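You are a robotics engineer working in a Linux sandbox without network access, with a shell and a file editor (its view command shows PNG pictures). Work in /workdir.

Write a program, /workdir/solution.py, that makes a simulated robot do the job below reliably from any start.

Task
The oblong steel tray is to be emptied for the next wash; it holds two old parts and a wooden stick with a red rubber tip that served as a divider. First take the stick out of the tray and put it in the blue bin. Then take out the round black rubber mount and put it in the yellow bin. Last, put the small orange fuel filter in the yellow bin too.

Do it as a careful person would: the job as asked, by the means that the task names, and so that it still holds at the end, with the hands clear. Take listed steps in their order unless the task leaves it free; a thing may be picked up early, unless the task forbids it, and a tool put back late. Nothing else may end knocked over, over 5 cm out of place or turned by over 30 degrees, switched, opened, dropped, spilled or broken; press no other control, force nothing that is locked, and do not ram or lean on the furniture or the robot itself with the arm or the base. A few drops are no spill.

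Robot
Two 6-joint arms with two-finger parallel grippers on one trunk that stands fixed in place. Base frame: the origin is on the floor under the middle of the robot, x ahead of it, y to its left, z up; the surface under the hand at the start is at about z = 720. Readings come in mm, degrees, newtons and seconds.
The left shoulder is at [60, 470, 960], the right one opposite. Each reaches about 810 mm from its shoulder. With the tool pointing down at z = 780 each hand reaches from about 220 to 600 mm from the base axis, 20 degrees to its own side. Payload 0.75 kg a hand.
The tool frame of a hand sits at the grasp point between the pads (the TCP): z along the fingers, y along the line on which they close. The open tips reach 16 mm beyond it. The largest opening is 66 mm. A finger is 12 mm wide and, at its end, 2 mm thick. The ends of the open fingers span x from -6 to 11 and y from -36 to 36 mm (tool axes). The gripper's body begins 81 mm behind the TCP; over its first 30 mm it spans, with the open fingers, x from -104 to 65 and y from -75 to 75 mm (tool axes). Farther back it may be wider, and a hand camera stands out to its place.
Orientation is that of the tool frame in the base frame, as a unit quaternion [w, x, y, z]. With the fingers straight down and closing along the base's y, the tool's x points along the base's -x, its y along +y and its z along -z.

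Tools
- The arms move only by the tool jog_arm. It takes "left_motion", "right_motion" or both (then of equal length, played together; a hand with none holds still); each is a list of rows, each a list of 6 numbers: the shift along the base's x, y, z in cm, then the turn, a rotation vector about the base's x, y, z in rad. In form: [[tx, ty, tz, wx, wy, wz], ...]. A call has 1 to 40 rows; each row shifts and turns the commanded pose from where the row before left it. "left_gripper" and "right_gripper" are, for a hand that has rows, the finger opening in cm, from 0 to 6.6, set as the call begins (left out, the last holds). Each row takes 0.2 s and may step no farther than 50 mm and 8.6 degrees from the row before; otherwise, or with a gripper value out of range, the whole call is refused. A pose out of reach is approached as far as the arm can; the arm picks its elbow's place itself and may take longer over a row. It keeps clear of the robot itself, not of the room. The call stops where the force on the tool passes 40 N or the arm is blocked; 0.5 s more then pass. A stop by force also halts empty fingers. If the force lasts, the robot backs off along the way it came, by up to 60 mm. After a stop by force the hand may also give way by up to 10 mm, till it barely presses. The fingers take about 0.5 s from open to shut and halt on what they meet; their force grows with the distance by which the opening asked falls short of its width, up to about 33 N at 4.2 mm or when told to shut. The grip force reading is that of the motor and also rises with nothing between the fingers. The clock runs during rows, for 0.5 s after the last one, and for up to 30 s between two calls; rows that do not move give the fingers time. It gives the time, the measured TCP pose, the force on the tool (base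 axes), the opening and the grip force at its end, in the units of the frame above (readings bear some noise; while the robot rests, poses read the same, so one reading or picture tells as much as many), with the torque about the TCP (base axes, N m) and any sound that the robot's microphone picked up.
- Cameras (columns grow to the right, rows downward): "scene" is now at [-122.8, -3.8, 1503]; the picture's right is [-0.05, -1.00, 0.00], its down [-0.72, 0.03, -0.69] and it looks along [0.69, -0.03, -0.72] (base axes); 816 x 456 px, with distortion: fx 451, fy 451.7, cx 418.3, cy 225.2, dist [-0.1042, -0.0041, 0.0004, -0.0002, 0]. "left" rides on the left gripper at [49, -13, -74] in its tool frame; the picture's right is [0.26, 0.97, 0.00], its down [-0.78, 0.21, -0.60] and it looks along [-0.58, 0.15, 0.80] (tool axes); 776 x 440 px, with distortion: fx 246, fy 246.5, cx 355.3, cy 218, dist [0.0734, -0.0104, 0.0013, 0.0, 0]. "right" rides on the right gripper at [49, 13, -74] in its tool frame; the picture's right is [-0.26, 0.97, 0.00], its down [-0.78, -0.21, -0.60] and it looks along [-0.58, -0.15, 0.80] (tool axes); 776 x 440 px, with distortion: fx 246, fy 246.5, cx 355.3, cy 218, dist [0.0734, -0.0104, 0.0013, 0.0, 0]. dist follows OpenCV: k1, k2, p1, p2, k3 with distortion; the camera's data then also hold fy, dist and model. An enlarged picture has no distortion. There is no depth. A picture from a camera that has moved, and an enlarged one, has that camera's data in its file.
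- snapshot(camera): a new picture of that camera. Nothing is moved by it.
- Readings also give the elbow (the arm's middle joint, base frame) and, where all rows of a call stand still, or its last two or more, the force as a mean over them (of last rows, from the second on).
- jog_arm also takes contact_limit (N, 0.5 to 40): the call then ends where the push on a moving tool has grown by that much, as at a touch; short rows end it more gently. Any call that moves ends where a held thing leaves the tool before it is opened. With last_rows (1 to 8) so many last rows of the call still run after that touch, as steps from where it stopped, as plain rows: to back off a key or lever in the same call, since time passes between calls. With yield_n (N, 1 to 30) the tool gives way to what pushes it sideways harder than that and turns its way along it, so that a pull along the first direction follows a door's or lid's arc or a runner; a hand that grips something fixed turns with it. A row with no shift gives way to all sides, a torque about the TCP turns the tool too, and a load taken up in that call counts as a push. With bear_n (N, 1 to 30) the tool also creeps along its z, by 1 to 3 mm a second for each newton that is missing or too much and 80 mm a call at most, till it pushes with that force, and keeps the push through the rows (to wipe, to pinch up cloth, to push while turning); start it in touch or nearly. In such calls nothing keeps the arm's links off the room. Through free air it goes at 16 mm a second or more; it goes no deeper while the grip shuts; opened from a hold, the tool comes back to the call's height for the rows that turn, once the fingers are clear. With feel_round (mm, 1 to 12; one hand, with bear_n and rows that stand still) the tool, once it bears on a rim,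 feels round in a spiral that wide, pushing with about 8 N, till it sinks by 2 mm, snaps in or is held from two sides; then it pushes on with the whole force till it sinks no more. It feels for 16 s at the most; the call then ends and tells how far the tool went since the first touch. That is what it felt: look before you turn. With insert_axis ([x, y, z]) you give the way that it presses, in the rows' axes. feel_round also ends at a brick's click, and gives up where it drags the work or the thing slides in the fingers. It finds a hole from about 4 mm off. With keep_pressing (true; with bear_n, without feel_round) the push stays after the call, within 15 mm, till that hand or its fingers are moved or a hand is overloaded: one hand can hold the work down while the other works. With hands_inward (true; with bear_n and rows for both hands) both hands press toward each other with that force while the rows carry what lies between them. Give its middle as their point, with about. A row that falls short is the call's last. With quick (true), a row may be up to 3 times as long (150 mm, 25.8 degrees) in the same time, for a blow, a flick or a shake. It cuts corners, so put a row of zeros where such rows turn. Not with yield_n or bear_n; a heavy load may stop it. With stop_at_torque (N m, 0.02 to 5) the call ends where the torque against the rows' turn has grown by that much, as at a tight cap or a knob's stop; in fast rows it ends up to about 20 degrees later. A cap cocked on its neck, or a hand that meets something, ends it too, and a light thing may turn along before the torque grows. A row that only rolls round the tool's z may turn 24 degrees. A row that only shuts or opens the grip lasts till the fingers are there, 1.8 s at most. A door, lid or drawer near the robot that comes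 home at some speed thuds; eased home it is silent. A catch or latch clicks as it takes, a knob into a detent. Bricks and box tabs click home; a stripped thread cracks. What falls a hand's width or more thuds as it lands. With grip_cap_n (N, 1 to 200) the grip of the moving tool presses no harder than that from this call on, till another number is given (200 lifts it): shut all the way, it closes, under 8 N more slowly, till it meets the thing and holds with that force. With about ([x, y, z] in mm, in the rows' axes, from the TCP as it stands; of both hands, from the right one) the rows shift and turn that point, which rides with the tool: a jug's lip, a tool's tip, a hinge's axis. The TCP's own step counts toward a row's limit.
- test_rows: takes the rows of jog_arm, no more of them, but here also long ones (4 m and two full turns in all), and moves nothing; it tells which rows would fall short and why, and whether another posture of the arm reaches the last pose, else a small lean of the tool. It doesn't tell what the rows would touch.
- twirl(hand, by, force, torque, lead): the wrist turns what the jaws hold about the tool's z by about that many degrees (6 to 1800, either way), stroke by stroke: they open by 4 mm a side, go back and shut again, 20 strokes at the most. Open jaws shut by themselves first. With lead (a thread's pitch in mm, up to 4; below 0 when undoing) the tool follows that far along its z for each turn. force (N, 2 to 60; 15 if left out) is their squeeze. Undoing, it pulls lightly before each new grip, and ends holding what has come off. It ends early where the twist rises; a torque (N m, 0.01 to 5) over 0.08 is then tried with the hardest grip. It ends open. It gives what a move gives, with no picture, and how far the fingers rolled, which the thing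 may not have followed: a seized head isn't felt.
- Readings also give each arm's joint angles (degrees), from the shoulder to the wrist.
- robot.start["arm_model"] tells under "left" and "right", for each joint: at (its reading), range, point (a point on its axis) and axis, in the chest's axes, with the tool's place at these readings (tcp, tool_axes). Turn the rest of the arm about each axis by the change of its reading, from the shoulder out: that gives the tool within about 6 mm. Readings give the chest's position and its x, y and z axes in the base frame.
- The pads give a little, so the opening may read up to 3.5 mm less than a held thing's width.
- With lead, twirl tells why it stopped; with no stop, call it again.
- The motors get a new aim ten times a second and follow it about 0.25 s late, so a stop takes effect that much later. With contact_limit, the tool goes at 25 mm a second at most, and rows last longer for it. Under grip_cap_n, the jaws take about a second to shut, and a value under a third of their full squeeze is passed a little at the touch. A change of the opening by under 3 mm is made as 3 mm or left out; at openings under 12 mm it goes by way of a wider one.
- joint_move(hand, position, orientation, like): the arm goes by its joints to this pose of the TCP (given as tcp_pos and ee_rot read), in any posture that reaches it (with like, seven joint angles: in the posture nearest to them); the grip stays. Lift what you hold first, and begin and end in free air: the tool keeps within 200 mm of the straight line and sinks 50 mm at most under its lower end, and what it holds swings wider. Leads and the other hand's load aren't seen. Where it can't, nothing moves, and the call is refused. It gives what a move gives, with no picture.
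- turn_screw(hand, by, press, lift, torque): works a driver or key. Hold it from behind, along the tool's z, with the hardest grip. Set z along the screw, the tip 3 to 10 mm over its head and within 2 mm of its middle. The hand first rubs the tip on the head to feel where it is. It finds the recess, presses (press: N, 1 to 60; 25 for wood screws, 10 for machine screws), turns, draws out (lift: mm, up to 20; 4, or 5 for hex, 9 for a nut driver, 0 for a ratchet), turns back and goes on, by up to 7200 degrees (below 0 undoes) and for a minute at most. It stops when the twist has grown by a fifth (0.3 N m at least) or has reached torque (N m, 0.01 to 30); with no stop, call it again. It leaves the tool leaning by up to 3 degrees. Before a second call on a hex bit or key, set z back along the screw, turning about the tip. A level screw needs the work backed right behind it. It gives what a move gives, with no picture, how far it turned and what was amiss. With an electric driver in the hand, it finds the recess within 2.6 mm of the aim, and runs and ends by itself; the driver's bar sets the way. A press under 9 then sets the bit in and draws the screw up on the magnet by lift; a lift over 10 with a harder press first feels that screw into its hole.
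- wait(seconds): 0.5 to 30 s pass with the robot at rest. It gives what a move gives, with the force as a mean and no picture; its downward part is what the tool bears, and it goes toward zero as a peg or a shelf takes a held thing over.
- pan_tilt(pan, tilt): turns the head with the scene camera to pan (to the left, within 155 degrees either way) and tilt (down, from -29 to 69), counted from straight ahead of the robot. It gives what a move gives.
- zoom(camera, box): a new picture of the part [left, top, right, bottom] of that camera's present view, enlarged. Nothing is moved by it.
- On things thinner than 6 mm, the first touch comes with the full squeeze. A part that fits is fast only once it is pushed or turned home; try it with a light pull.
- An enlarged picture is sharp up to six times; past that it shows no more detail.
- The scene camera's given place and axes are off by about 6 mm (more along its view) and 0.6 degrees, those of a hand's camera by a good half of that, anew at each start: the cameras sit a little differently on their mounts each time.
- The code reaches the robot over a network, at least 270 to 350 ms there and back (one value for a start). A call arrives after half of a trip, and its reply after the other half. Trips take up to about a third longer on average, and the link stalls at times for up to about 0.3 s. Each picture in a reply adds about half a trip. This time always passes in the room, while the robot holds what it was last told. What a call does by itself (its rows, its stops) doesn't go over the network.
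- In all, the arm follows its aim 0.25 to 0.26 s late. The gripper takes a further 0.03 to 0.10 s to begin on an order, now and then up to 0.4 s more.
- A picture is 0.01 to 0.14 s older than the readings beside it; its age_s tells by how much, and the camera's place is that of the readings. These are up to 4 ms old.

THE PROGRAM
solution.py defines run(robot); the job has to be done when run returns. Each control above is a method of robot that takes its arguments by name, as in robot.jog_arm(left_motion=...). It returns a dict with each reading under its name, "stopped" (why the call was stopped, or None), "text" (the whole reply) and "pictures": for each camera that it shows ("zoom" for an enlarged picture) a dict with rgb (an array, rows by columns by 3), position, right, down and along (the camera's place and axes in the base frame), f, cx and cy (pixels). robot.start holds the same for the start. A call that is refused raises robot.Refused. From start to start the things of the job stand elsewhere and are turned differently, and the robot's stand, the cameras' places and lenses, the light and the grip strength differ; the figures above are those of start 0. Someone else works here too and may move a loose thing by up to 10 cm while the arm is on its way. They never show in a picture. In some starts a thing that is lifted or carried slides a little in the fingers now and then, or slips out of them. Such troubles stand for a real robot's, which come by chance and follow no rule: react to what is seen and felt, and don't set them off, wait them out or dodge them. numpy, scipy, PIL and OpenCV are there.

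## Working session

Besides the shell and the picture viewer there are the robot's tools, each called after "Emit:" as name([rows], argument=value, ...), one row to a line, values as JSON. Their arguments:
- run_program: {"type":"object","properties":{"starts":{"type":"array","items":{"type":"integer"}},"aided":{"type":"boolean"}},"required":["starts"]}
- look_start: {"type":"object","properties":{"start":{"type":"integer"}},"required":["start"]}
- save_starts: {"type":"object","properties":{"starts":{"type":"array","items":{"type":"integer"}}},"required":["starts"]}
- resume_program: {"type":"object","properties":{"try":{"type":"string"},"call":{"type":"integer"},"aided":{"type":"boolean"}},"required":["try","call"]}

Start 0 reads:
time_s: 0.0
left_tcp_pos: [356.7, 218.8, 1072.7]
left_ee_rot: [-0.003, -0.001, 1.0, 0.003]
left_contact_force: [0.9, -0.4, 1.0]
left_ft_torque: [0.06, 0.04, 0.01]
left_opening: 65.9
left_gripper_force: 0.1
left_joint angles: [40.3, 6.1, 0.0, 80.0, -0.1, 94.4, 40.3]
left_elbow: [130.2, 410.9, 1252.2]
right_tcp_pos: [277.0, -83.1, 1058.1]
right_ee_rot: [-0.004, 0.0, 1.0, -0.004]
right_contact_force: [0.4, 0.1, 0.5]
right_ft_torque: [0.03, 0.0, -0.01]
right_opening: 65.9
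right_gripper_force: 0.1
right_joint angles: [60.6, 17.5, 0.0, 66.8, 0.2, 96.3, 60.5]
right_elbow: [131.9, -342.1, 1227.8]
chest position: [-0.1, 0.0, 960.0]
chest axes: [[1.0, 0.0, 0.0], [0.0, 1.0, 0.0], [0.0, 0.0, 1.0]]
head pan, tilt: [-2.6, 46.3]
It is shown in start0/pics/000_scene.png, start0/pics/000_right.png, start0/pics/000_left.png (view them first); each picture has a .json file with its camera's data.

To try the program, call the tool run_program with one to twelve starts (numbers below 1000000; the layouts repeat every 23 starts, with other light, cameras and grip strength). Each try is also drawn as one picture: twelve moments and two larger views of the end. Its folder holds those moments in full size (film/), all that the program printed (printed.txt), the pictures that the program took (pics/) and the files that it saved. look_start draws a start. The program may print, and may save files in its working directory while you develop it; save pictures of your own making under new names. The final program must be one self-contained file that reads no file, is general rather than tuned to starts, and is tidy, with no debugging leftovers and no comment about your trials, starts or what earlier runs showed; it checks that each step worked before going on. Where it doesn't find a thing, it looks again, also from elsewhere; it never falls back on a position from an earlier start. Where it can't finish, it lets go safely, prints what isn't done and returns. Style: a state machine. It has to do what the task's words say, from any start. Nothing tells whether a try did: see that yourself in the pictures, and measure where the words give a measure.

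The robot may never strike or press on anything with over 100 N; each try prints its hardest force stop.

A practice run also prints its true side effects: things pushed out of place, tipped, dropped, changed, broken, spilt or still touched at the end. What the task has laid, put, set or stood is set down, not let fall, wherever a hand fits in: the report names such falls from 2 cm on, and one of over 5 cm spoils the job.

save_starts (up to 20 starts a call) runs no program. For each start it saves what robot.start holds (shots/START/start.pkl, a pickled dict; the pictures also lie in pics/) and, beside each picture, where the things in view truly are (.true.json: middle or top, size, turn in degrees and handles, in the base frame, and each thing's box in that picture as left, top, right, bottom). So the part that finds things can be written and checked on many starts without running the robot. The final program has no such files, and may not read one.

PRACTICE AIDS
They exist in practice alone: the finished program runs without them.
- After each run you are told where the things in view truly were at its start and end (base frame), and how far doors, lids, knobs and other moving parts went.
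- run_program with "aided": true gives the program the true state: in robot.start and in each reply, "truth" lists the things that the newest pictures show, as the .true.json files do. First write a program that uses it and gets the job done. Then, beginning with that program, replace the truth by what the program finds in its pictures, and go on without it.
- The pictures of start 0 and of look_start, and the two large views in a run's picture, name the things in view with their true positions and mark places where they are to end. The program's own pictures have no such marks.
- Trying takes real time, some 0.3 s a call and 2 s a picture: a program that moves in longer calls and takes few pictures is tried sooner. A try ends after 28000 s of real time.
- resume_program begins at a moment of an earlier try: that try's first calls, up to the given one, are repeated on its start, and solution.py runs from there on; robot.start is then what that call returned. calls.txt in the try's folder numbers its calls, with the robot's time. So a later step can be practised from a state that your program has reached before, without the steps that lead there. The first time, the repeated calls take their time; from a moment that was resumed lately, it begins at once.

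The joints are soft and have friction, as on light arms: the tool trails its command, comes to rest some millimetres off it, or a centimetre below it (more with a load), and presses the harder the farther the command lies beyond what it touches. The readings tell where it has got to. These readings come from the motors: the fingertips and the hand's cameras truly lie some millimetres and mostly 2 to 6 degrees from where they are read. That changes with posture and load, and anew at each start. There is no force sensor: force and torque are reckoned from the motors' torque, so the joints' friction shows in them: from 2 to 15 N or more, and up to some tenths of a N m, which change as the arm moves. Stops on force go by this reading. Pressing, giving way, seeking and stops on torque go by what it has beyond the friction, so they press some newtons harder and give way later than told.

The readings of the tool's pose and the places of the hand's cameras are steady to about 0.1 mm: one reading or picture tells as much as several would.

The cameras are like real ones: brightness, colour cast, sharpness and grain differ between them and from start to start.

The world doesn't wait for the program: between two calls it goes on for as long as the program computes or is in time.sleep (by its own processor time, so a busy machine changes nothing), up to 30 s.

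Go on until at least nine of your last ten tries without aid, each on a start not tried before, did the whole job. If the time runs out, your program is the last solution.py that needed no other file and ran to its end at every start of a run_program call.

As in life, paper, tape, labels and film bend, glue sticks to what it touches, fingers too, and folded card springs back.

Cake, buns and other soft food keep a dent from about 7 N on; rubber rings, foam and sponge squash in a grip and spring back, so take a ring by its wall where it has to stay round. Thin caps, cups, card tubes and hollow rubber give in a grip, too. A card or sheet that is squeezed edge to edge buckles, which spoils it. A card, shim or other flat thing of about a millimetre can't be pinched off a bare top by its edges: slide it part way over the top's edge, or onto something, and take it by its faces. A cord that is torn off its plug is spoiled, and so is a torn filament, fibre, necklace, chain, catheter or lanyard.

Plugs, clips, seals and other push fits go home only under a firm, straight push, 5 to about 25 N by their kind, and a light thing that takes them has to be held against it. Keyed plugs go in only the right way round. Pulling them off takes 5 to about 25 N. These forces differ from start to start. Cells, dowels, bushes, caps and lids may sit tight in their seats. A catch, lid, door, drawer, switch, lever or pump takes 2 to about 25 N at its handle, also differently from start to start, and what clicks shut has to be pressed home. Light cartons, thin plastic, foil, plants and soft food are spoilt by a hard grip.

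```bash
cd /workdir; ls -laR . | head -50; nproc; free -g; python3 -c "import numpy, scipy, cv2, PIL; print(numpy.__version__, scipy.__version__, cv2.__version__, PIL.__version__)"; python3 --version; pip list 2>/dev/null
```

```text
.:
total 16
drwxr-xr-x  4 agent agent 4096 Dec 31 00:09 .
drwxr-xr-x 22 root  root  4096 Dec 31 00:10 ..
drwxr-xr-x  2 agent agent 4096 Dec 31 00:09 pics
drwxr-xr-x  3 agent agent 4096 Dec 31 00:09 start0

./pics:
total 8
drwxr-xr-x 2 agent agent 4096 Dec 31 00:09 .
drwxr-xr-x 4 agent agent 4096 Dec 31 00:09 ..

./start0:
total 12
drwxr-xr-x 3 agent agent 4096 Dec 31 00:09 .
drwxr-xr-x 4 agent agent 4096 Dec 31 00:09 ..
drwxr-xr-x 2 agent agent 4096 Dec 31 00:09 pics

./start0/pics:
total 1456
drwxr-xr-x 2 agent agent   4096 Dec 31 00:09 .
drwxr-xr-x 3 agent agent   4096 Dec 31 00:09 ..
-rw-r--r-- 1 agent agent    271 Jan  1  1970 000_left.json
-rw-r--r-- 1 agent agent 494147 Jan  1  1970 000_left.png
-rw-r--r-- 1 agent agent    273 Jan  1  1970 000_right.json
-rw-r--r-- 1 agent agent 430022 Jan  1  1970 000_right.png
-rw-r--r-- 1 agent agent    276 Jan  1  1970 000_scene.json
-rw-r--r-- 1 agent agent 542941 Jan  1  1970 000_scene.png
2
               total        used        free      shared  buff/cache   available
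Mem:               3           0           3           0           0           3
Swap:              0           0           0
2.3.5 1.16.1 4.12.0 12.3.0
Python 3.13.15
```

View /workdir/start0/pics/000_scene.png

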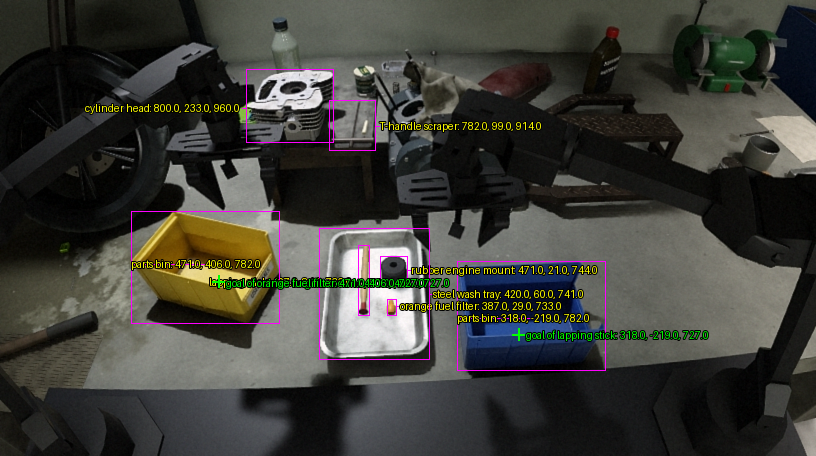

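View /workdir/start0/pics/000_right.png

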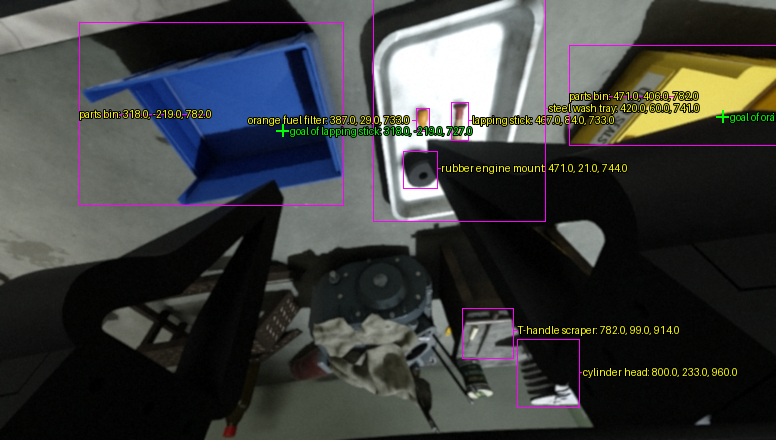

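View /workdir/start0/pics/000_left.png

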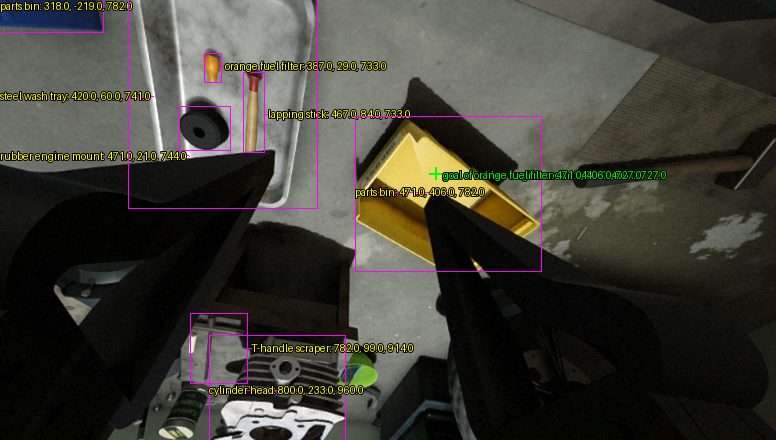

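Emit:
save_starts(starts=[0,1,2,3,4,5,6,7,8,9,10,11])

```text
shots/0: start.pkl, pics/000_scene.true.json, pics/000_right.true.json, pics/000_left.true.json
shots/1: start.pkl, pics/000_scene.true.json, pics/000_right.true.json, pics/000_left.true.json
shots/2: start.pkl, pics/000_scene.true.json, pics/000_right.true.json, pics/000_left.true.json
shots/3: start.pkl, pics/000_scene.true.json, pics/000_right.true.json, pics/000_left.true.json
shots/4: start.pkl, pics/000_scene.true.json, pics/000_right.true.json, pics/000_left.true.json
shots/5: start.pkl, pics/000_scene.true.json, pics/000_right.true.json, pics/000_left.true.json
shots/6: start.pkl, pics/000_scene.true.json, pics/000_right.true.json, pics/000_left.true.json
shots/7: start.pkl, pics/000_scene.true.json, pics/000_right.true.json, pics/000_left.true.json
shots/8: start.pkl, pics/000_scene.true.json, pics/000_right.true.json, pics/000_left.true.json
shots/9: start.pkl, pics/000_scene.true.json, pics/000_right.true.json, pics/000_left.true.json
shots/10: start.pkl, pics/000_scene.true.json, pics/000_right.true.json, pics/000_left.true.json
shots/11: start.pkl, pics/000_scene.true.json, pics/000_right.true.json, pics/000_left.true.json
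```

```bash
cd /workdir; cat start0/pics/*.json
```

```text
{"position": [308.8, 205.3, 1146.9], "right": [-0.2563, 0.9665, 0.0072], "down": [0.7781, 0.2019, 0.5947], "along": [0.5734, 0.1581, -0.8039], "f": 246.0, "cx": 355.3, "cy": 218.0, "fy": 246.5, "dist": [0.0734, -0.0104, 0.0013, 0.0, 0], "model": "radial", "age_s": 0.031}{"position": [228.5, -70.1, 1133.2], "right": [0.2562, 0.9666, -0.0094], "down": [0.7798, -0.2009, 0.5928], "along": [0.5712, -0.1592, -0.8052], "f": 246.0, "cx": 355.3, "cy": 218.0, "fy": 246.5, "dist": [0.0734, -0.0104, 0.0013, 0.0, 0], "model": "radial", "age_s": 0.025}{"position": [-122.8, -3.8, 1503.0], "right": [-0.0453, -0.999, 0.0], "down": [-0.7217, 0.0327, -0.6915], "along": [0.6908, -0.0313, -0.7224], "f": 451.0, "cx": 418.3, "cy": 225.2, "fy": 451.7, "dist": [-0.1042, -0.0041, 0.0004, -0.0002, 0], "model": "radial", "age_s": 0.039}
```

```bash
cd /workdir; ls shots/0/pics; cat shots/0/pics/000_scene.true.json; python3 -c "
import pickle
d=pickle.load(open('shots/0/start.pkl','rb'))
for k,v in d.items():
    if k=='pictures':
        for c,p in v.items():
            print(c,{a:(b.shape if a=='rgb' else b) for a,b in p.items()})
    else: print(k,':',v)
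"
```

```text
000_left.json
000_left.png
000_left.true.json
000_right.json
000_right.png
000_right.true.json
000_scene.json
000_scene.png
000_scene.true.json
{"time_s": 0.0, "things": [{"name": "lapping stick", "centre": [467.0, 84.0, 733.0], "size": [21.0, 21.0, 180.0], "yaw": -90.0, "tilt": 91, "foot_top_z": [717.0, 748.0], "box": [358, 245, 369, 315]}, {"name": "parts bin", "centre": [318.0, -219.0, 782.0], "size": [150.0, 235.0, 125.0], "yaw": -1.0, "tilt": 0, "foot_top_z": [720.0, 845.0], "handles": [[317.0, -333.0, 785.0]], "box": [457, 261, 605, 370]}, {"name": "rubber engine mount", "centre": [471.0, 21.0, 744.0], "size": [56.0, 53.0, 40.0], "yaw": -90.0, "tilt": 0, "foot_top_z": [724.0, 764.0], "box": [380, 256, 407, 286]}, {"name": "parts bin", "centre": [471.0, 406.0, 782.0], "size": [150.0, 235.0, 125.0], "yaw": -18.0, "tilt": 0, "foot_top_z": [720.0, 845.0], "handles": [[435.0, 297.0, 785.0]], "box": [131, 211, 279, 323]}, {"name": "orange fuel filter", "centre": [387.0, 29.0, 733.0], "size": [19.0, 18.0, 32.0], "yaw": -90.0, "tilt": 90, "foot_top_z": [724.0, 742.0], "box": [387, 299, 396, 315]}, {"name": "steel wash tray", "centre": [420.0, 60.0, 741.0], "size": [188.0, 300.0, 42.0], "yaw": -90.0, "tilt": 0, "foot_top_z": [720.0, 762.0], "box": [319, 228, 429, 359]}, {"name": "T-handle scraper", "centre": [782.0, 99.0, 914.0], "size": [206.0, 100.0, 12.0], "yaw": 177.0, "tilt": 1, "foot_top_z": [906.0, 922.0], "box": [329, 100, 375, 150]}, {"name": "cylinder head", "centre": [800.0, 233.0, 960.0], "size": [178.0, 215.0, 100.0], "yaw": -90.0, "tilt": 0, "foot_top_z": [910.0, 1010.0], "box": [246, 69, 333, 142]}]}stopped : None
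text : time_s: 0.0
left_tcp_pos: [356.7, 218.8, 1072.7]
left_ee_rot: [-0.003, -0.001, 1.0, 0.003]
left_contact_force: [0.9, -0.4, 1.0]
left_ft_torque: [0.06, 0.04, 0.01]
left_opening: 65.9
left_gripper_force: 0.1
left_joint angles: [40.3, 6.1, 0.0, 80.0, -0.1, 94.4, 40.3]
left_elbow: [130.2, 410.9, 1252.2]
right_tcp_pos: [277.0, -83.1, 1058.1]
right_ee_rot: [-0.004, 0.0, 1.0, -0.004]
right_contact_force: [0.4, 0.1, 0.5]
right_ft_torque: [0.03, 0.0, -0.01]
right_opening: 65.9
right_gripper_force: 0.1
right_joint angles: [60.6, 17.5, 0.0, 66.8, 0.2, 96.3, 60.5]
right_elbow: [131.9, -342.1, 1227.8]
chest position: [-0.1, 0.0, 960.0]
chest axes: [[1.0, 0.0, 0.0], [0.0, 1.0, 0.0], [0.0, 0.0, 1.0]]
head pan, tilt: [-2.6, 46.3]
time_s : 0.0
left_tcp_pos : [356.7, 218.8, 1072.7]
left_ee_rot : [-0.003, -0.001, 1.0, 0.003]
left_contact_force : [0.9, -0.4, 1.0]
left_ft_torque : [0.06, 0.04, 0.01]
left_opening : 65.9
left_gripper_force : 0.1
left_joint angles : [40.3, 6.1, 0.0, 80.0, -0.1, 94.4, 40.3]
left_elbow : [130.2, 410.9, 1252.2]
right_tcp_pos : [277.0, -83.1, 1058.1]
right_ee_rot : [-0.004, 0.0, 1.0, -0.004]
right_contact_force : [0.4, 0.1, 0.5]
right_ft_torque : [0.03, 0.0, -0.01]
right_opening : 65.9
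right_gripper_force : 0.1
right_joint angles : [60.6, 17.5, 0.0, 66.8, 0.2, 96.3, 60.5]
right_elbow : [131.9, -342.1, 1227.8]
chest position : [-0.1, 0.0, 960.0]
chest axes : [[1.0, 0.0, 0.0], [0.0, 1.0, 0.0], [0.0, 0.0, 1.0]]
head pan, tilt : [-2.6, 46.3]
scene {'position': array([-122.8,   -3.8, 1503. ]), 'right': array([-0.0453, -0.999 ,  0.    ]), 'down': array([-0.7217,  0.0327, -0.6915]), 'along': array([ 0.6908, -0.0313, -0.7224]), 'f': 451.0, 'cx': 418.3, 'cy': 225.2, 'fy': 451.7, 'dist': array([-0.1042, -0.0041,  0.0004, -0.0002,  0.    ]), 'model': 'radial', 'age_s': 0.039, 'rgb': (456, 816, 3)}
right {'position': array([ 228.5,  -70.1, 1133.2]), 'right': array([ 0.2562,  0.9666, -0.0094]), 'down': array([ 0.7798, -0.2009,  0.5928]), 'along': array([ 0.5712, -0.1592, -0.8052]), 'f': 246.0, 'cx': 355.3, 'cy': 218.0, 'fy': 246.5, 'dist': array([ 0.0734, -0.0104,  0.0013,  0.    ,  0.    ]), 'model': 'radial', 'age_s': 0.025, 'rgb': (440, 776, 3)}
left {'position': array([ 308.8,  205.3, 1146.9]), 'right': array([-0.2563,  0.9665,  0.0072]), 'down': array([0.7781, 0.2019, 0.5947]), 'along': array([ 0.5734,  0.1581, -0.8039]), 'f': 246.0, 'cx': 355.3, 'cy': 218.0, 'fy': 246.5, 'dist': array([ 0.0734, -0.0104,  0.0013,  0.    ,  0.    ]), 'model': 'radial', 'age_s': 0.031, 'rgb': (440, 776, 3)}
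arm_model : {'left': {'at': [40.28, 6.11, 0.0, 79.96, -0.07, 94.4, 40.28], 'range': [[-175.0, 175.0], [-104.0, 70.0], [0.0, 0.0], [2.0, 178.0], [-175.0, 175.0], [-105.0, 126.0], [-175.0, 175.0]], 'point': [[60.0, 470.0, -48.0], [60.0, 470.0, 0.0], [60.0, 470.0, 0.0], [129.5, 411.1, 292.0], [281.7, 282.1, 305.7], [357.8, 217.6, 312.5], [357.3, 218.2, 207.8]], 'axis': [[0.0, 0.0, -1.0], [0.6466, 0.7629, 0.0], [0.0, 0.0, 0.0], [0.6466, 0.7629, 0.0], [-0.7611, 0.645, -0.0685], [0.6465, 0.7629, 0.0012], [0.0055, -0.0063, 1.0]], 'slides': [False, False, False, False, False, False, False], 'tcp': [356.8, 218.8, 112.8], 'tool_axes': [[-1.0, -0.0009, 0.0047], [-0.0009, 1.0, 0.0063], [-0.0047, 0.0063, -1.0]]}, 'right': {'at': [60.6, 17.51, 0.0, 66.82, 0.21, 96.31, 60.54], 'range': [[-175.0, 175.0], [-104.0, 70.0], [0.0, 0.0], [2.0, 178.0], [-175.0, 175.0], [-105.0, 126.0], [-175.0, 175.0]], 'point': [[60.0, -470.0, -48.1], [60.0, -470.0, 0.0], [60.0, -470.0, 0.0], [132.2, -341.9, 268.2], [229.9, -168.5, 287.9], [278.8, -81.8, 297.8], [277.9, -82.6, 193.1]], 'axis': [[0.0, 0.0, 1.0], [-0.8712, 0.491, 0.0], [0.0, 0.0, 0.0], [-0.8712, 0.491, 0.0], [0.4886, 0.8669, 0.0988], [-0.8713, 0.4906, 0.0036], [-0.0086, -0.008, -0.9999]], 'slides': [False, False, False, False, False, False, False], 'tcp': [277.1, -83.4, 98.1], 'tool_axes': [[-1.0, -0.0006, 0.0078], [-0.0006, 1.0, -0.008], [-0.0078, -0.008, -0.9999]]}}
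```

```bash
cd /workdir; mkdir -p v; python3 -c "
import pickle,numpy as np,cv2
ims=[pickle.load(open(f'shots/{i}/start.pkl','rb'))['pictures']['scene']['rgb'] for i in range(12)]
for k in range(2):
    m=np.vstack([np.hstack(ims[k*6+2*r:k*6+2*r+2]) for r in range(3)])
    cv2.imwrite(f'v/m{k}.png',m[...,::-1])
"
```

```text
(no output)
```

View /workdir/v/m0.png

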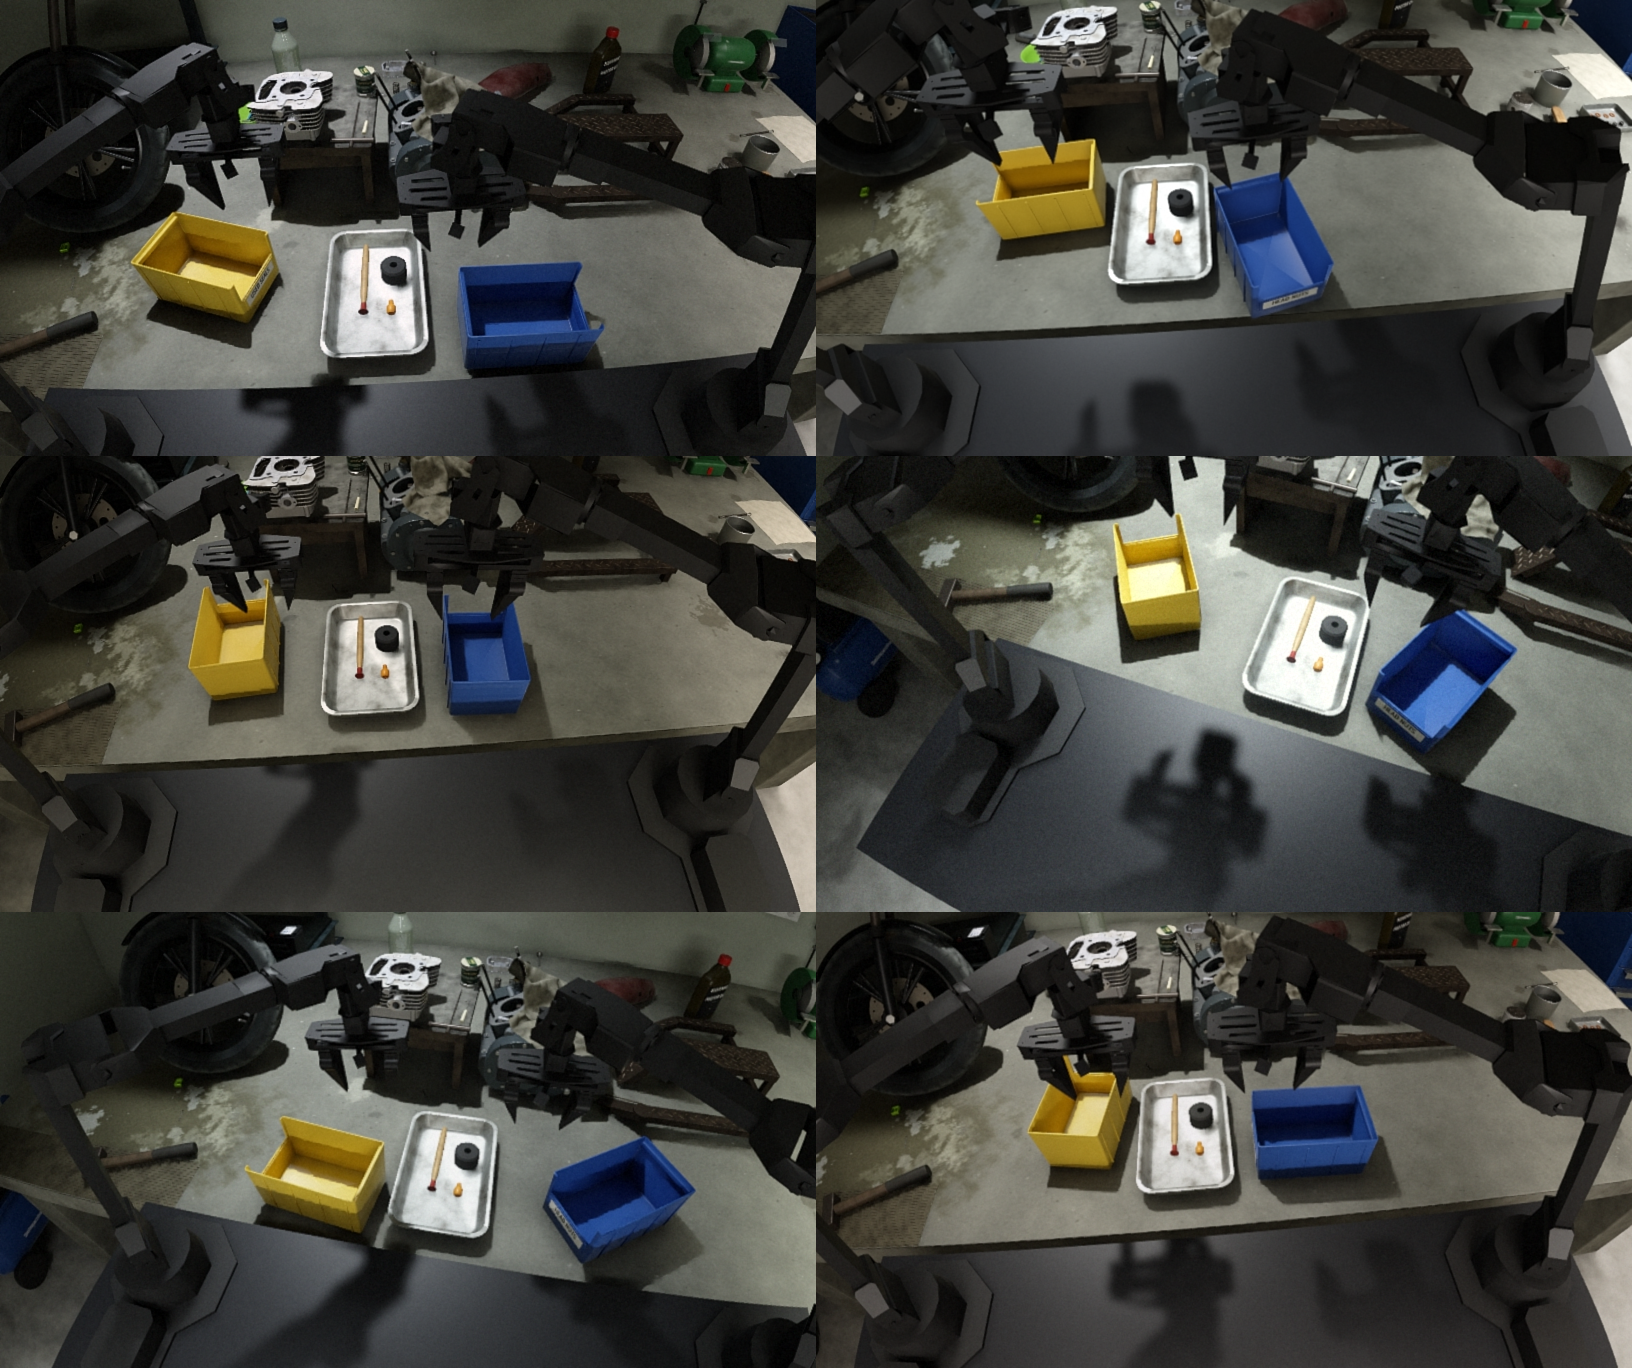

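View /workdir/v/m1.png

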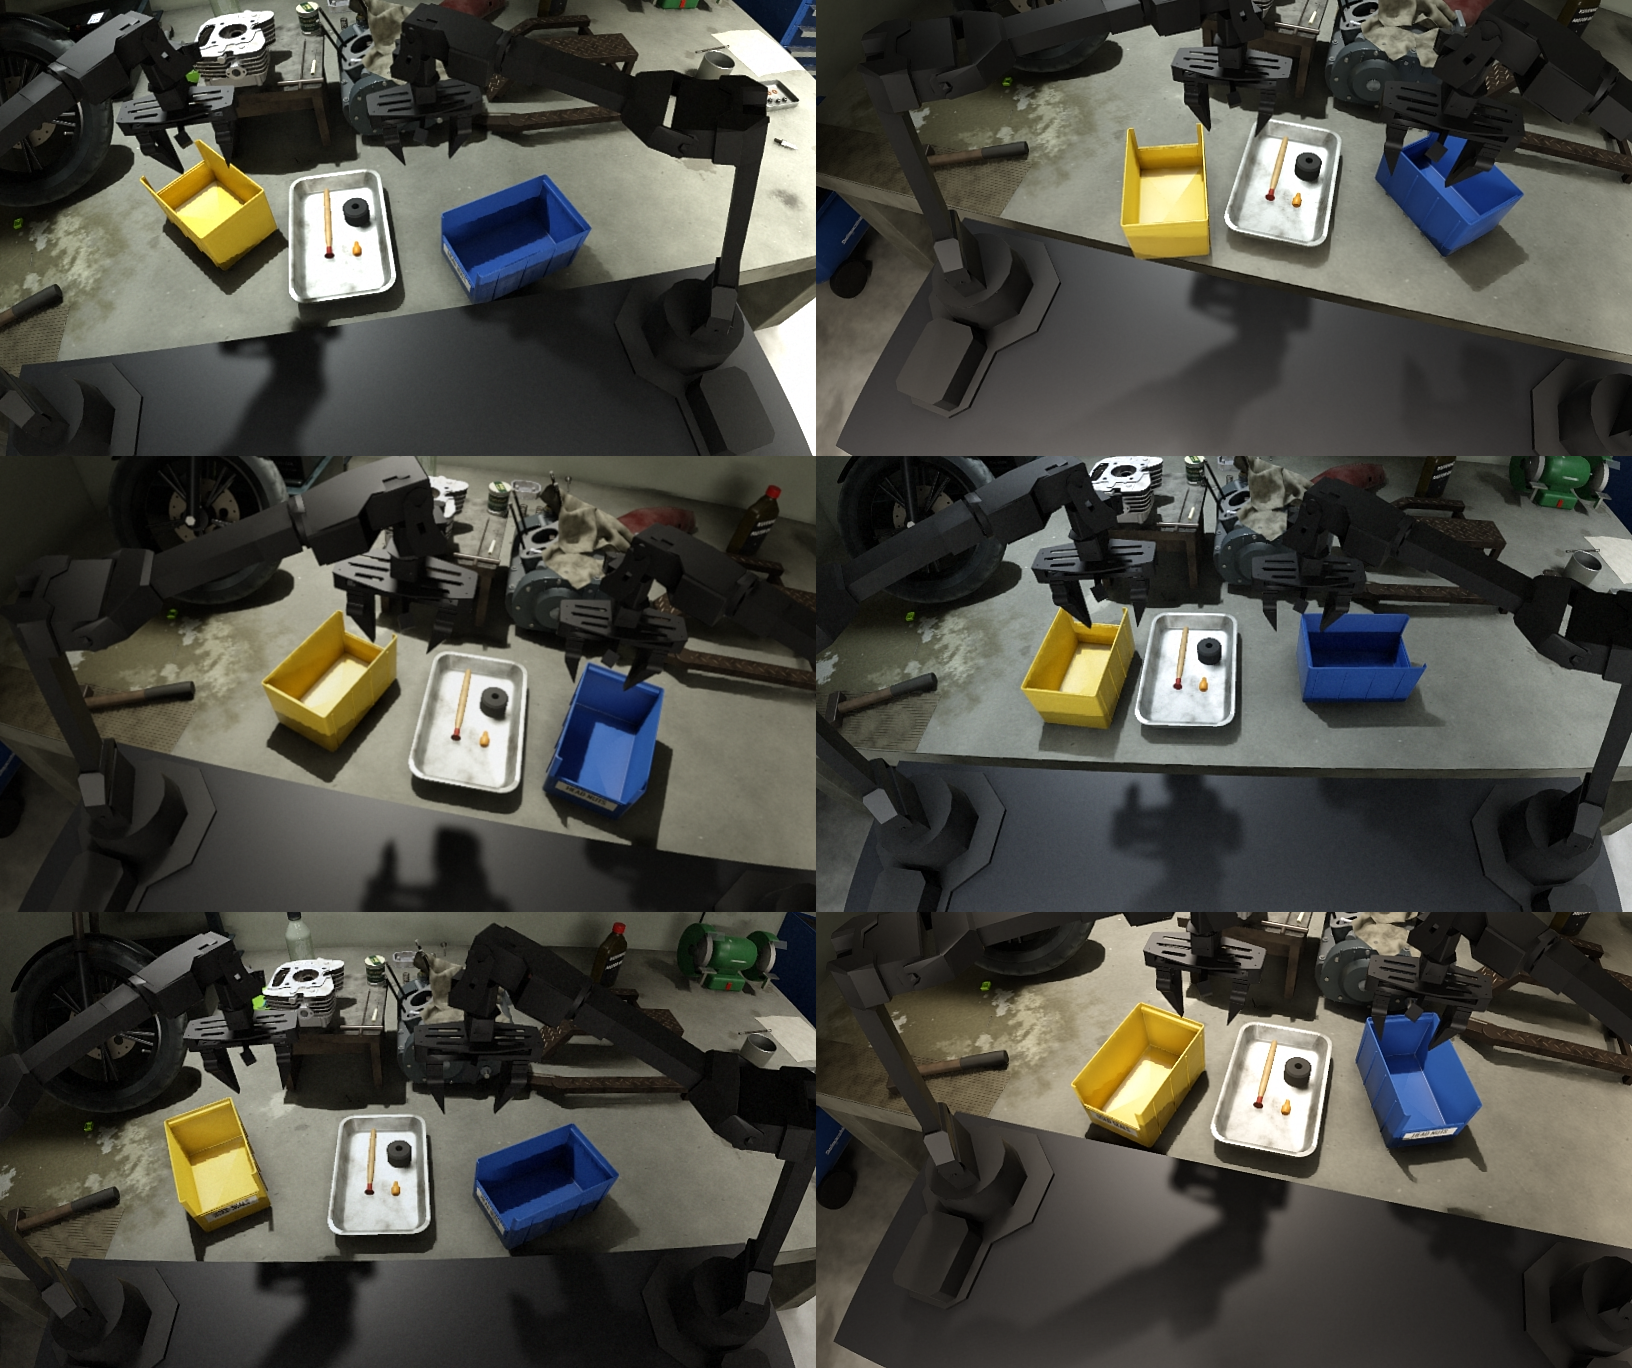

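```bash
cd /workdir; python3 -c "
import json,pickle
for i in range(12):
    d=pickle.load(open(f'shots/{i}/start.pkl','rb'))
    print('---',i,d['left_tcp_pos'],d['right_tcp_pos'],d['head pan, tilt'],d['pictures']['scene']['position'],d['chest position'], d['pictures']['scene']['f'], d['pictures']['left']['f'])
    for t in sorted(json.load(open(f'shots/{i}/pics/000_scene.true.json'))['things'],key=lambda t:t['name']):
        print('  ',t['name'],t['centre'],t['size'],t['yaw'],t['tilt'],t['foot_top_z'],t.get('handles',''))
"
```

```text
--- 0 [356.7, 218.8, 1072.7] [277.0, -83.1, 1058.1] [-2.6, 46.3] [-122.8   -3.8 1503. ] [-0.1, 0.0, 960.0] 451.0 246.0
   T-handle scraper [782.0, 99.0, 914.0] [206.0, 100.0, 12.0] 177.0 1 [906.0, 922.0] 
   cylinder head [800.0, 233.0, 960.0] [178.0, 215.0, 100.0] -90.0 0 [910.0, 1010.0] 
   lapping stick [467.0, 84.0, 733.0] [21.0, 21.0, 180.0] -90.0 91 [717.0, 748.0] 
   orange fuel filter [387.0, 29.0, 733.0] [19.0, 18.0, 32.0] -90.0 90 [724.0, 742.0] 
   parts bin [318.0, -219.0, 782.0] [150.0, 235.0, 125.0] -1.0 0 [720.0, 845.0] [[317.0, -333.0, 785.0]]
   parts bin [471.0, 406.0, 782.0] [150.0, 235.0, 125.0] -18.0 0 [720.0, 845.0] [[435.0, 297.0, 785.0]]
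   rubber engine mount [471.0, 21.0, 744.0] [56.0, 53.0, 40.0] -90.0 0 [724.0, 764.0] 
   steel wash tray [420.0, 60.0, 741.0] [188.0, 300.0, 42.0] -90.0 0 [720.0, 762.0] 
--- 1 [273.9, 225.5, 1140.7] [282.6, -62.1, 1067.1] [-4.0, 52.9] [-129.4   -5.4 1493.7] [-0.1, -0.1, 960.0] 449.3 246.0
   lapping stick [517.0, 134.0, 733.0] [21.0, 21.0, 180.0] -90.0 91 [717.0, 748.0] 
   orange fuel filter [437.0, 79.0, 733.0] [19.0, 18.0, 32.0] -90.0 90 [724.0, 742.0] 
   parts bin [371.0, -102.0, 782.0] [150.0, 235.0, 125.0] -77.0 0 [720.0, 845.0] [[260.0, -129.0, 785.0]]
   parts bin [548.0, 360.0, 782.0] [150.0, 235.0, 125.0] -175.0 0 [720.0, 845.0] [[538.0, 474.0, 785.0]]
   rubber engine mount [521.0, 71.0, 744.0] [56.0, 53.0, 40.0] -90.0 0 [724.0, 764.0] 
   steel wash tray [470.0, 110.0, 741.0] [188.0, 300.0, 42.0] -90.0 0 [720.0, 762.0] 
--- 2 [366.0, 202.5, 1030.9] [271.4, -103.3, 1091.2] [-3.9, 54.7] [-130.2   -5.2 1489.5] [0.0, 0.0, 960.0] 433.6 246.0
   T-handle scraper [832.0, 99.0, 914.0] [206.0, 100.0, 12.0] 177.0 1 [906.0, 922.0] 
   lapping stick [517.0, 84.0, 733.0] [21.0, 21.0, 180.0] -90.0 91 [717.0, 748.0] 
   orange fuel filter [437.0, 29.0, 733.0] [19.0, 18.0, 32.0] -90.0 90 [724.0, 742.0] 
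   parts bin [431.0, -178.0, 782.0] [150.0, 235.0, 125.0] 88.0 0 [720.0, 845.0] [[545.0, -183.0, 785.0]]
   parts bin [512.0, 348.0, 782.0] [150.0, 235.0, 125.0] 95.0 0 [720.0, 845.0] [[626.0, 358.0, 785.0]]
   rubber engine mount [521.0, 21.0, 744.0] [56.0, 53.0, 40.0] -90.0 0 [724.0, 764.0] 
   steel wash tray [470.0, 60.0, 741.0] [188.0, 300.0, 42.0] -90.0 0 [720.0, 762.0] 
--- 3 [280.7, 217.1, 1140.0] [286.1, -50.3, 1059.8] [19.6, 59.1] [-140.3   23.8 1485.7] [0.1, 0.1, 960.0] 447.9 246.0
   lapping stick [467.0, 84.0, 733.0] [21.0, 21.0, 180.0] -90.0 91 [717.0, 748.0] 
   orange fuel filter [387.0, 29.0, 733.0] [19.0, 18.0, 32.0] -90.0 90 [724.0, 742.0] 
   parts bin [399.0, -193.0, 782.0] [150.0, 235.0, 125.0] -118.0 0 [720.0, 845.0] [[298.0, -139.0, 785.0]]
   parts bin [457.0, 411.0, 782.0] [150.0, 235.0, 125.0] 122.0 0 [720.0, 845.0] [[554.0, 472.0, 785.0]]
   rubber engine mount [471.0, 21.0, 744.0] [56.0, 53.0, 40.0] -90.0 0 [724.0, 764.0] 
   steel wash tray [420.0, 60.0, 741.0] [188.0, 300.0, 42.0] -90.0 0 [720.0, 762.0] 
--- 4 [367.2, 200.6, 1031.5] [343.9, -82.9, 1029.5] [10.8, 49.4] [-127.    15.2 1498.5] [0.0, 0.1, 960.1] 424.6 246.0
   T-handle scraper [782.0, 99.0, 914.0] [206.0, 100.0, 12.0] 177.0 1 [906.0, 922.0] 
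   cream-handled pick [785.0, 73.0, 913.0] [100.0, 9.0, 9.0] -6.0 18 [907.0, 920.0] 
   cylinder head [800.0, 233.0, 960.0] [178.0, 215.0, 100.0] -90.0 0 [910.0, 1010.0] 
   lapping stick [467.0, 84.0, 733.0] [21.0, 21.0, 180.0] -90.0 91 [717.0, 748.0] Traceback (most recent call last):
  File "<string>", line 7, in <module>
    print('  ',t['name'],t['centre'],t['size'],t['yaw'],t['tilt'],t['foot_top_z'],t.get('handles',''))
                                     ~^^^^^^^^
KeyError: 'size'
```

```bash
cd /workdir; cat > lst.py <<'E'
import json,pickle,sys
for i in map(int,sys.argv[1:]):
    d=pickle.load(open(f'shots/{i}/start.pkl','rb'))
    print('---',i,d['left_tcp_pos'],d['right_tcp_pos'],d['head pan, tilt'], d['pictures']['scene']['f'], d['pictures']['left']['f'],d['pictures']['left']['cx'],d['pictures']['left']['dist'])
    for t in sorted(json.load(open(f'shots/{i}/pics/000_scene.true.json'))['things'],key=lambda t:t['name']):
        if t['name'] in('parts bin','steel wash tray'): print('  ',t['name'],t.get('centre'),t.get('yaw'))
        elif 'size' not in t: print('  ',t)
E
python3 lst.py 4 5 6 7 8 9 10 11
```

```text
--- 4 [367.2, 200.6, 1031.5] [343.9, -82.9, 1029.5] [10.8, 49.4] 424.6 246.0 355.3 [ 0.0734 -0.0104  0.0013  0.      0.    ]
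   {'name': 'narrow oily rag', 'centre': [767.0, -104.0, 901.0], 'corners': [[837.0, -97.0, 921.0], [763.0, -31.0, 916.0], [691.0, -115.0, 887.0], [762.0, -181.0, 896.0]], 'top_z': 924.0, 'own_corners': [[691.0, -115.0, 887.0], [762.0, -181.0, 896.0], [837.0, -97.0, 921.0], [763.0, -31.0, 916.0]], 'lies_open': 0.76, 'box': [509, 98, 544, 137]}
   parts bin [386.0, -285.0, 782.0] -147.0
   parts bin [338.0, 312.0, 782.0] 173.0
   {'name': 'small rag', 'centre': [748.0, -203.0, 898.0], 'corners': [[809.0, -234.0, 909.0], [790.0, -155.0, 901.0], [687.0, -173.0, 891.0], [709.0, -247.0, 877.0]], 'top_z': 916.0, 'own_corners': [[687.0, -173.0, 891.0], [709.0, -247.0, 877.0], [809.0, -234.0, 909.0], [790.0, -155.0, 901.0]], 'lies_open': 0.79, 'box': [574, 119, 595, 146]}
   steel wash tray [420.0, 60.0, 741.0] -90.0
--- 5 [317.0, 158.6, 1061.9] [273.7, -93.8, 1094.4] [-5.5, 52.5] 428.6 246.0 355.3 [ 0.0734 -0.0104  0.0013  0.      0.    ]
   parts bin [416.0, -207.0, 782.0] 178.0
   parts bin [530.0, 280.0, 782.0] 81.0
   steel wash tray [470.0, 60.0, 741.0] -90.0
--- 6 [357.7, 217.5, 1051.4] [338.5, -104.5, 1029.9] [-9.3, 53.9] 454.0 246.0 355.3 [ 0.0734 -0.0104  0.0013  0.      0.    ]
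   {'name': 'narrow oily rag', 'centre': [767.0, -104.0, 901.0], 'corners': [[837.0, -97.0, 921.0], [763.0, -31.0, 916.0], [691.0, -115.0, 887.0], [762.0, -181.0, 896.0]], 'top_z': 924.0, 'own_corners': [[691.0, -115.0, 887.0], [762.0, -181.0, 896.0], [837.0, -97.0, 921.0], [763.0, -31.0, 916.0]], 'lies_open': 0.76, 'box': [360, 46, 407, 86]}
   parts bin [321.0, -268.0, 782.0] -164.0
   parts bin [515.0, 322.0, 782.0] 131.0
   {'name': 'small rag', 'centre': [748.0, -203.0, 898.0], 'corners': [[809.0, -234.0, 909.0], [790.0, -155.0, 901.0], [687.0, -173.0, 891.0], [709.0, -247.0, 877.0]], 'top_z': 916.0, 'own_corners': [[687.0, -173.0, 891.0], [709.0, -247.0, 877.0], [809.0, -234.0, 909.0], [790.0, -155.0, 901.0]], 'lies_open': 0.79, 'box': [436, 59, 451, 80]}
   steel wash tray [420.0, 60.0, 741.0] -90.0
--- 7 [326.2, 138.5, 1030.8] [264.7, -118.9, 1073.3] [14.3, 56.5] 451.9 246.0 355.3 [ 0.0734 -0.0104  0.0013  0.      0.    ]
   parts bin [509.0, -255.0, 782.0] 132.0
   parts bin [358.0, 277.0, 782.0] 109.0
   steel wash tray [470.0, 60.0, 741.0] -90.0
--- 8 [267.8, 112.2, 1100.1] [321.0, -149.0, 1030.9] [11.7, 50.5] 462.8 246.0 355.3 [ 0.0734 -0.0104  0.0013  0.      0.    ]
   parts bin [396.0, -235.0, 782.0] -105.0
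   parts bin [433.0, 290.0, 782.0] 70.0
   steel wash tray [420.0, 10.0, 741.0] -90.0
--- 9 [303.7, 181.0, 1070.9] [341.5, -92.6, 1030.4] [1.8, 52.3] 433.8 246.0 355.3 [ 0.0734 -0.0104  0.0013  0.      0.    ]
   parts bin [476.0, -246.0, 782.0] 2.0
   parts bin [443.0, 330.0, 782.0] 85.0
   steel wash tray [470.0, 110.0, 741.0] -90.0
--- 10 [356.0, 220.0, 1073.6] [279.2, -79.1, 1097.6] [-1.5, 50.1] 428.4 246.0 355.3 [ 0.0734 -0.0104  0.0013  0.      0.    ]
   parts bin [351.0, -266.0, 782.0] -157.0
   parts bin [425.0, 409.0, 782.0] -63.0
   steel wash tray [420.0, 60.0, 741.0] -90.0
--- 11 [317.0, 159.1, 1030.9] [334.5, -116.4, 1030.7] [12.1, 59.5] 457.9 246.0 355.3 [ 0.0734 -0.0104  0.0013  0.      0.    ]
   {'name': 'narrow oily rag', 'centre': [767.0, -104.0, 901.0], 'corners': [[837.0, -97.0, 921.0], [763.0, -31.0, 916.0], [691.0, -115.0, 887.0], [762.0, -181.0, 896.0]], 'top_z': 924.0, 'own_corners': [[691.0, -115.0, 887.0], [762.0, -181.0, 896.0], [837.0, -97.0, 921.0], [763.0, -31.0, 916.0]], 'lies_open': 0.76, 'box': [534, -3, 594, 45]}
   parts bin [474.0, -204.0, 782.0] -69.0
   parts bin [367.0, 312.0, 782.0] -103.0
   {'name': 'small rag', 'centre': [748.0, -203.0, 898.0], 'corners': [[809.0, -234.0, 909.0], [790.0, -155.0, 901.0], [687.0, -173.0, 891.0], [709.0, -247.0, 877.0]], 'top_z': 916.0, 'own_corners': [[687.0, -173.0, 891.0], [709.0, -247.0, 877.0], [809.0, -234.0, 909.0], [790.0, -155.0, 901.0]], 'lies_open': 0.79, 'box': [591, 18, 605, 45]}
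   steel wash tray [420.0, 60.0, 741.0] -90.0
```

```bash
cd /workdir; cat > solution.py <<'E'
import numpy as np, os, pickle
from scipy.spatial.transform import Rotation as Rot

def pose(r,h):
    q=r[h+'_ee_rot']; return np.array(r[h+'_tcp_pos'],float), Rot.from_quat([q[1],q[2],q[3],q[0]])
def show(tag,r,h):
    p,R=pose(r,h)
    print(tag,r['time_s'],p,np.round(R.as_matrix()[:,2],3),r[h+'_contact_force'],r[h+'_joint angles'],r[h+'_opening'],r['stopped'],list(r['pictures']))
def run(robot):
    print(os.getcwd(), os.listdir('.'), os.path.exists('/workdir/lst.py'))
    print([a for a in dir(robot) if not a.startswith('_')])
    r=robot.start
    z=robot.zoom(camera='scene',box=[300,210,460,370]); print(z['text'], {k:v for k,v in z['pictures']['zoom'].items() if k!='rgb'}, z['pictures']['zoom']['rgb'].shape)
    robot.zoom(camera='scene',box=[120,190,300,340])
    robot.zoom(camera='scene',box=[440,240,620,390])
    robot.zoom(camera='scene',box=[150,40,310,230])
    r=robot.jog_arm(left_motion=[[0]*6]*2); print(r['text']); show('still',r,'left')
    r=robot.jog_arm(left_motion=[[0]*6]*2); show('still',r,'left')
    r=robot.jog_arm(left_motion=[[0,0,0,0,0,np.pi/2/12]]*12); show('rot',r,'left')
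    robot.zoom(camera='scene',box=[130,40,330,240])
    r=robot.jog_arm(left_motion=[[0,0,0,0,0,-np.pi/2/12]]*12,left_gripper=0); show('rot',r,'left')
    robot.zoom(camera='scene',box=[130,40,330,240])
    r=robot.jog_arm(right_motion=[[0,-2,0,0,0,0]]*10); show('right',r,'right')
    r=robot.jog_arm(left_motion=[[0.8,-1.4,-1.5,0,0,0]]*10,left_gripper=6.6); show('go',r,'left')
    for i in range(3):
        r=robot.jog_arm(left_motion=[[0,0,-1,0,0,0]]*4); show('down',r,'left')
    for i in range(5):
        r=robot.jog_arm(left_motion=[[0,0.2,0,0,0,0]]); show('y+2',r,'left')
    for i in range(5):
        r=robot.jog_arm(left_motion=[[0,-0.2,0,0,0,0]]); show('y-2',r,'left')
    for i in range(5):
        r=robot.jog_arm(left_motion=[[0,0,0.2,0,0,0]]); show('z+2',r,'left')
    print(r['truth'])
    print(robot.test_rows(left_motion=[[10,-20,0,0,0,0]])['text'])
    r=robot.wait(seconds=0.5); print(r['text'])
    r=robot.snapshot(camera='left'); print(r['text'], r.keys())
    r=robot.pan_tilt(pan=0,tilt=50); print(r['text'], r['pictures'].keys())
E
```

```text
(no output)
```

Emit:
run_program(starts=[0], aided=true)

```text
start 0: the program ran to its end; ended at 44 s after 34 calls; force stops 0; side effects: none; picture: runs/002_start0/film.png
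truly, at the start (base frame, mm): lapping stick middle [467.0, 84.0, 733.0], turned -90.0 degrees; parts bin middle [318.0, -219.0, 782.0], turned -1.0 degrees; rubber engine mount middle [471.0, 21.0, 744.0], turned -90.0 degrees; parts bin middle [471.0, 406.0, 782.0], turned -18.0 degrees; orange fuel filter middle [387.0, 29.0, 733.0], turned -90.0 degrees; steel wash tray middle [420.0, 60.0, 741.0], turned -90.0 degrees; T-handle scraper middle [782.0, 99.0, 914.0], turned 177.0 degrees; cylinder head middle [800.0, 233.0, 960.0], turned -90.0 degrees
truly, at the end (base frame, mm): lapping stick middle [467.0, 84.0, 733.0], turned -90.0 degrees; parts bin middle [318.0, -219.0, 782.0], turned -1.0 degrees; rubber engine mount middle [471.0, 21.0, 744.0], turned -90.0 degrees; parts bin middle [471.0, 406.0, 782.0], turned -18.0 degrees; orange fuel filter middle [387.0, 29.0, 733.0], turned -90.0 degrees; steel wash tray middle [420.0, 60.0, 741.0], turned -90.0 degrees; split pin middle [677.0, 155.0, 721.0], turned -152.0 degrees; T-handle scraper middle [782.0, 99.0, 914.0], turned 177.0 degrees; cream-handled pick middle [785.0, 73.0, 913.0], turned -6.0 degrees; narrow oily rag middle [767.0, -104.0, 901.0], its own corners [[691.0, -115.0, 887.0], [762.0, -181.0, 896.0], [837.0, -97.0, 921.0], [763.0, -31.0, 916.0]], 76% lying open; cylinder head middle [800.0, 233.0, 960.0], turned -90.0 degrees; low wooden stool middle [832.0, 193.0, 815.0], turned -90.0 degrees; small rag middle [748.0, -203.0, 898.0], its own corners [[687.0, -173.0, 891.0], [709.0, -247.0, 877.0], [809.0, -234.0, 909.0], [790.0, -155.0, 901.0]], 79% lying open
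.0, 887.0], [762.0, -181.0, 896.0], [837.0, -97.0, 921.0], [763.0, -31.0, 916.0]], 'lies_open': 0.76}, {'name': 'cylinder head', 'centre': [800.0, 233.0, 960.0], 'size': [178.0, 215.0, 100.0], 'yaw': -90.0, 'tilt': 0, 'foot_top_z': [910.0, 1010.0]}, {'name': 'low wooden stool', 'centre': [832.0, 193.0, 815.0], 'size': [282.0, 280.0, 190.0], 'yaw': -90.0, 'tilt': 0, 'foot_top_z': [720.0, 910.0]}, {'name': 'small rag', 'centre': [748.0, -203.0, 898.0], 'corners': [[809.0, -234.0, 909.0], [790.0, -155.0, 901.0], [687.0, -173.0, 891.0], [709.0, -247.0, 877.0]], 'top_z': 916.0, 'own_corners': [[687.0, -173.0, 891.0], [709.0, -247.0, 877.0], [809.0, -234.0, 909.0], [790.0, -155.0, 901.0]], 'lies_open': 0.79}]
left hand would fall short: row 1 (row 1: joint 2 at its end (1 is at the shoulder); short by 158.0 mm and 0.0 degrees; no clear posture reaches the last pose from here)
time_s: 41.6
left_tcp_pos: [433.1, 84.1, 804.4]
left_ee_rot: [-0.005, -0.001, 1.0, 0.008]
left_contact_force: [-6.5, 7.7, -2.1]
left_mean force: [-7.29, 8.14, -2.12]
left_ft_torque: [-0.24, -0.27, 0.01]
left_opening: 65.5
left_gripper_force: 0.1
left_joint angles: [46.1, 47.9, 0.0, 64.2, -0.2, 69.0, 46.1]
left_elbow: [242.0, 281.0, 1117.0]
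right_tcp_pos: [277.5, -283.3, 1060.4]
right_ee_rot: [-0.009, 0.0, 1.0, -0.004]
right_contact_force: [4.3, 3.9, -0.3]
right_mean force: [3.26, 3.12, 0.29]
right_ft_torque: [-0.08, 0.0, -0.04]
right_opening: 65.9
right_gripper_force: 0.1
right_joint angles: [40.4, -13.1, 0.0, 104.1, 0.3, 90.0, 40.4]
right_elbow: [52.8, -476.1, 1266.0]
chest position: [-0.1, 0.0, 960.0]
chest axes: [[1.0, 0.0, 0.0], [0.0, 1.0, 0.0], [0.0, 0.0, 1.0]]
head pan, tilt: [-2.6, 46.3]
taken dict_keys(['stopped', 'text', 'taken', 'truth', 'pictures'])
time_s: 43.6
left_tcp_pos: [433.1, 83.8, 804.6]
left_ee_rot: [-0.005, -0.001, 1.0, 0.008]
left_contact_force: [-5.8, 7.0, -1.6]
left_ft_torque: [-0.24, -0.24, -0.01]
left_opening: 65.5
left_gripper_force: 0.1
left_joint angles: [46.1, 47.9, 0.0, 64.1, -0.2, 69.1, 46.1]
left_elbow: [242.0, 281.0, 1117.0]
right_tcp_pos: [277.5, -283.3, 1060.5]
right_ee_rot: [-0.008, 0.0, 1.0, -0.004]
right_contact_force: [3.7, 2.9, -0.7]
right_ft_torque: [-0.04, 0.01, 0.0]
right_opening: 65.9
right_gripper_force: 0.1
right_joint angles: [40.4, -13.1, 0.0, 104.1, 0.3, 90.0, 40.4]
right_elbow: [52.1, -475.9, 1266.0]
chest position: [-0.1, 0.0, 960.0]
chest axes: [[1.0, 0.0, 0.0], [0.0, 1.0, 0.0], [0.0, 0.0, 1.0]]
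head pan, tilt: [0.0, 49.9] dict_keys([])
```

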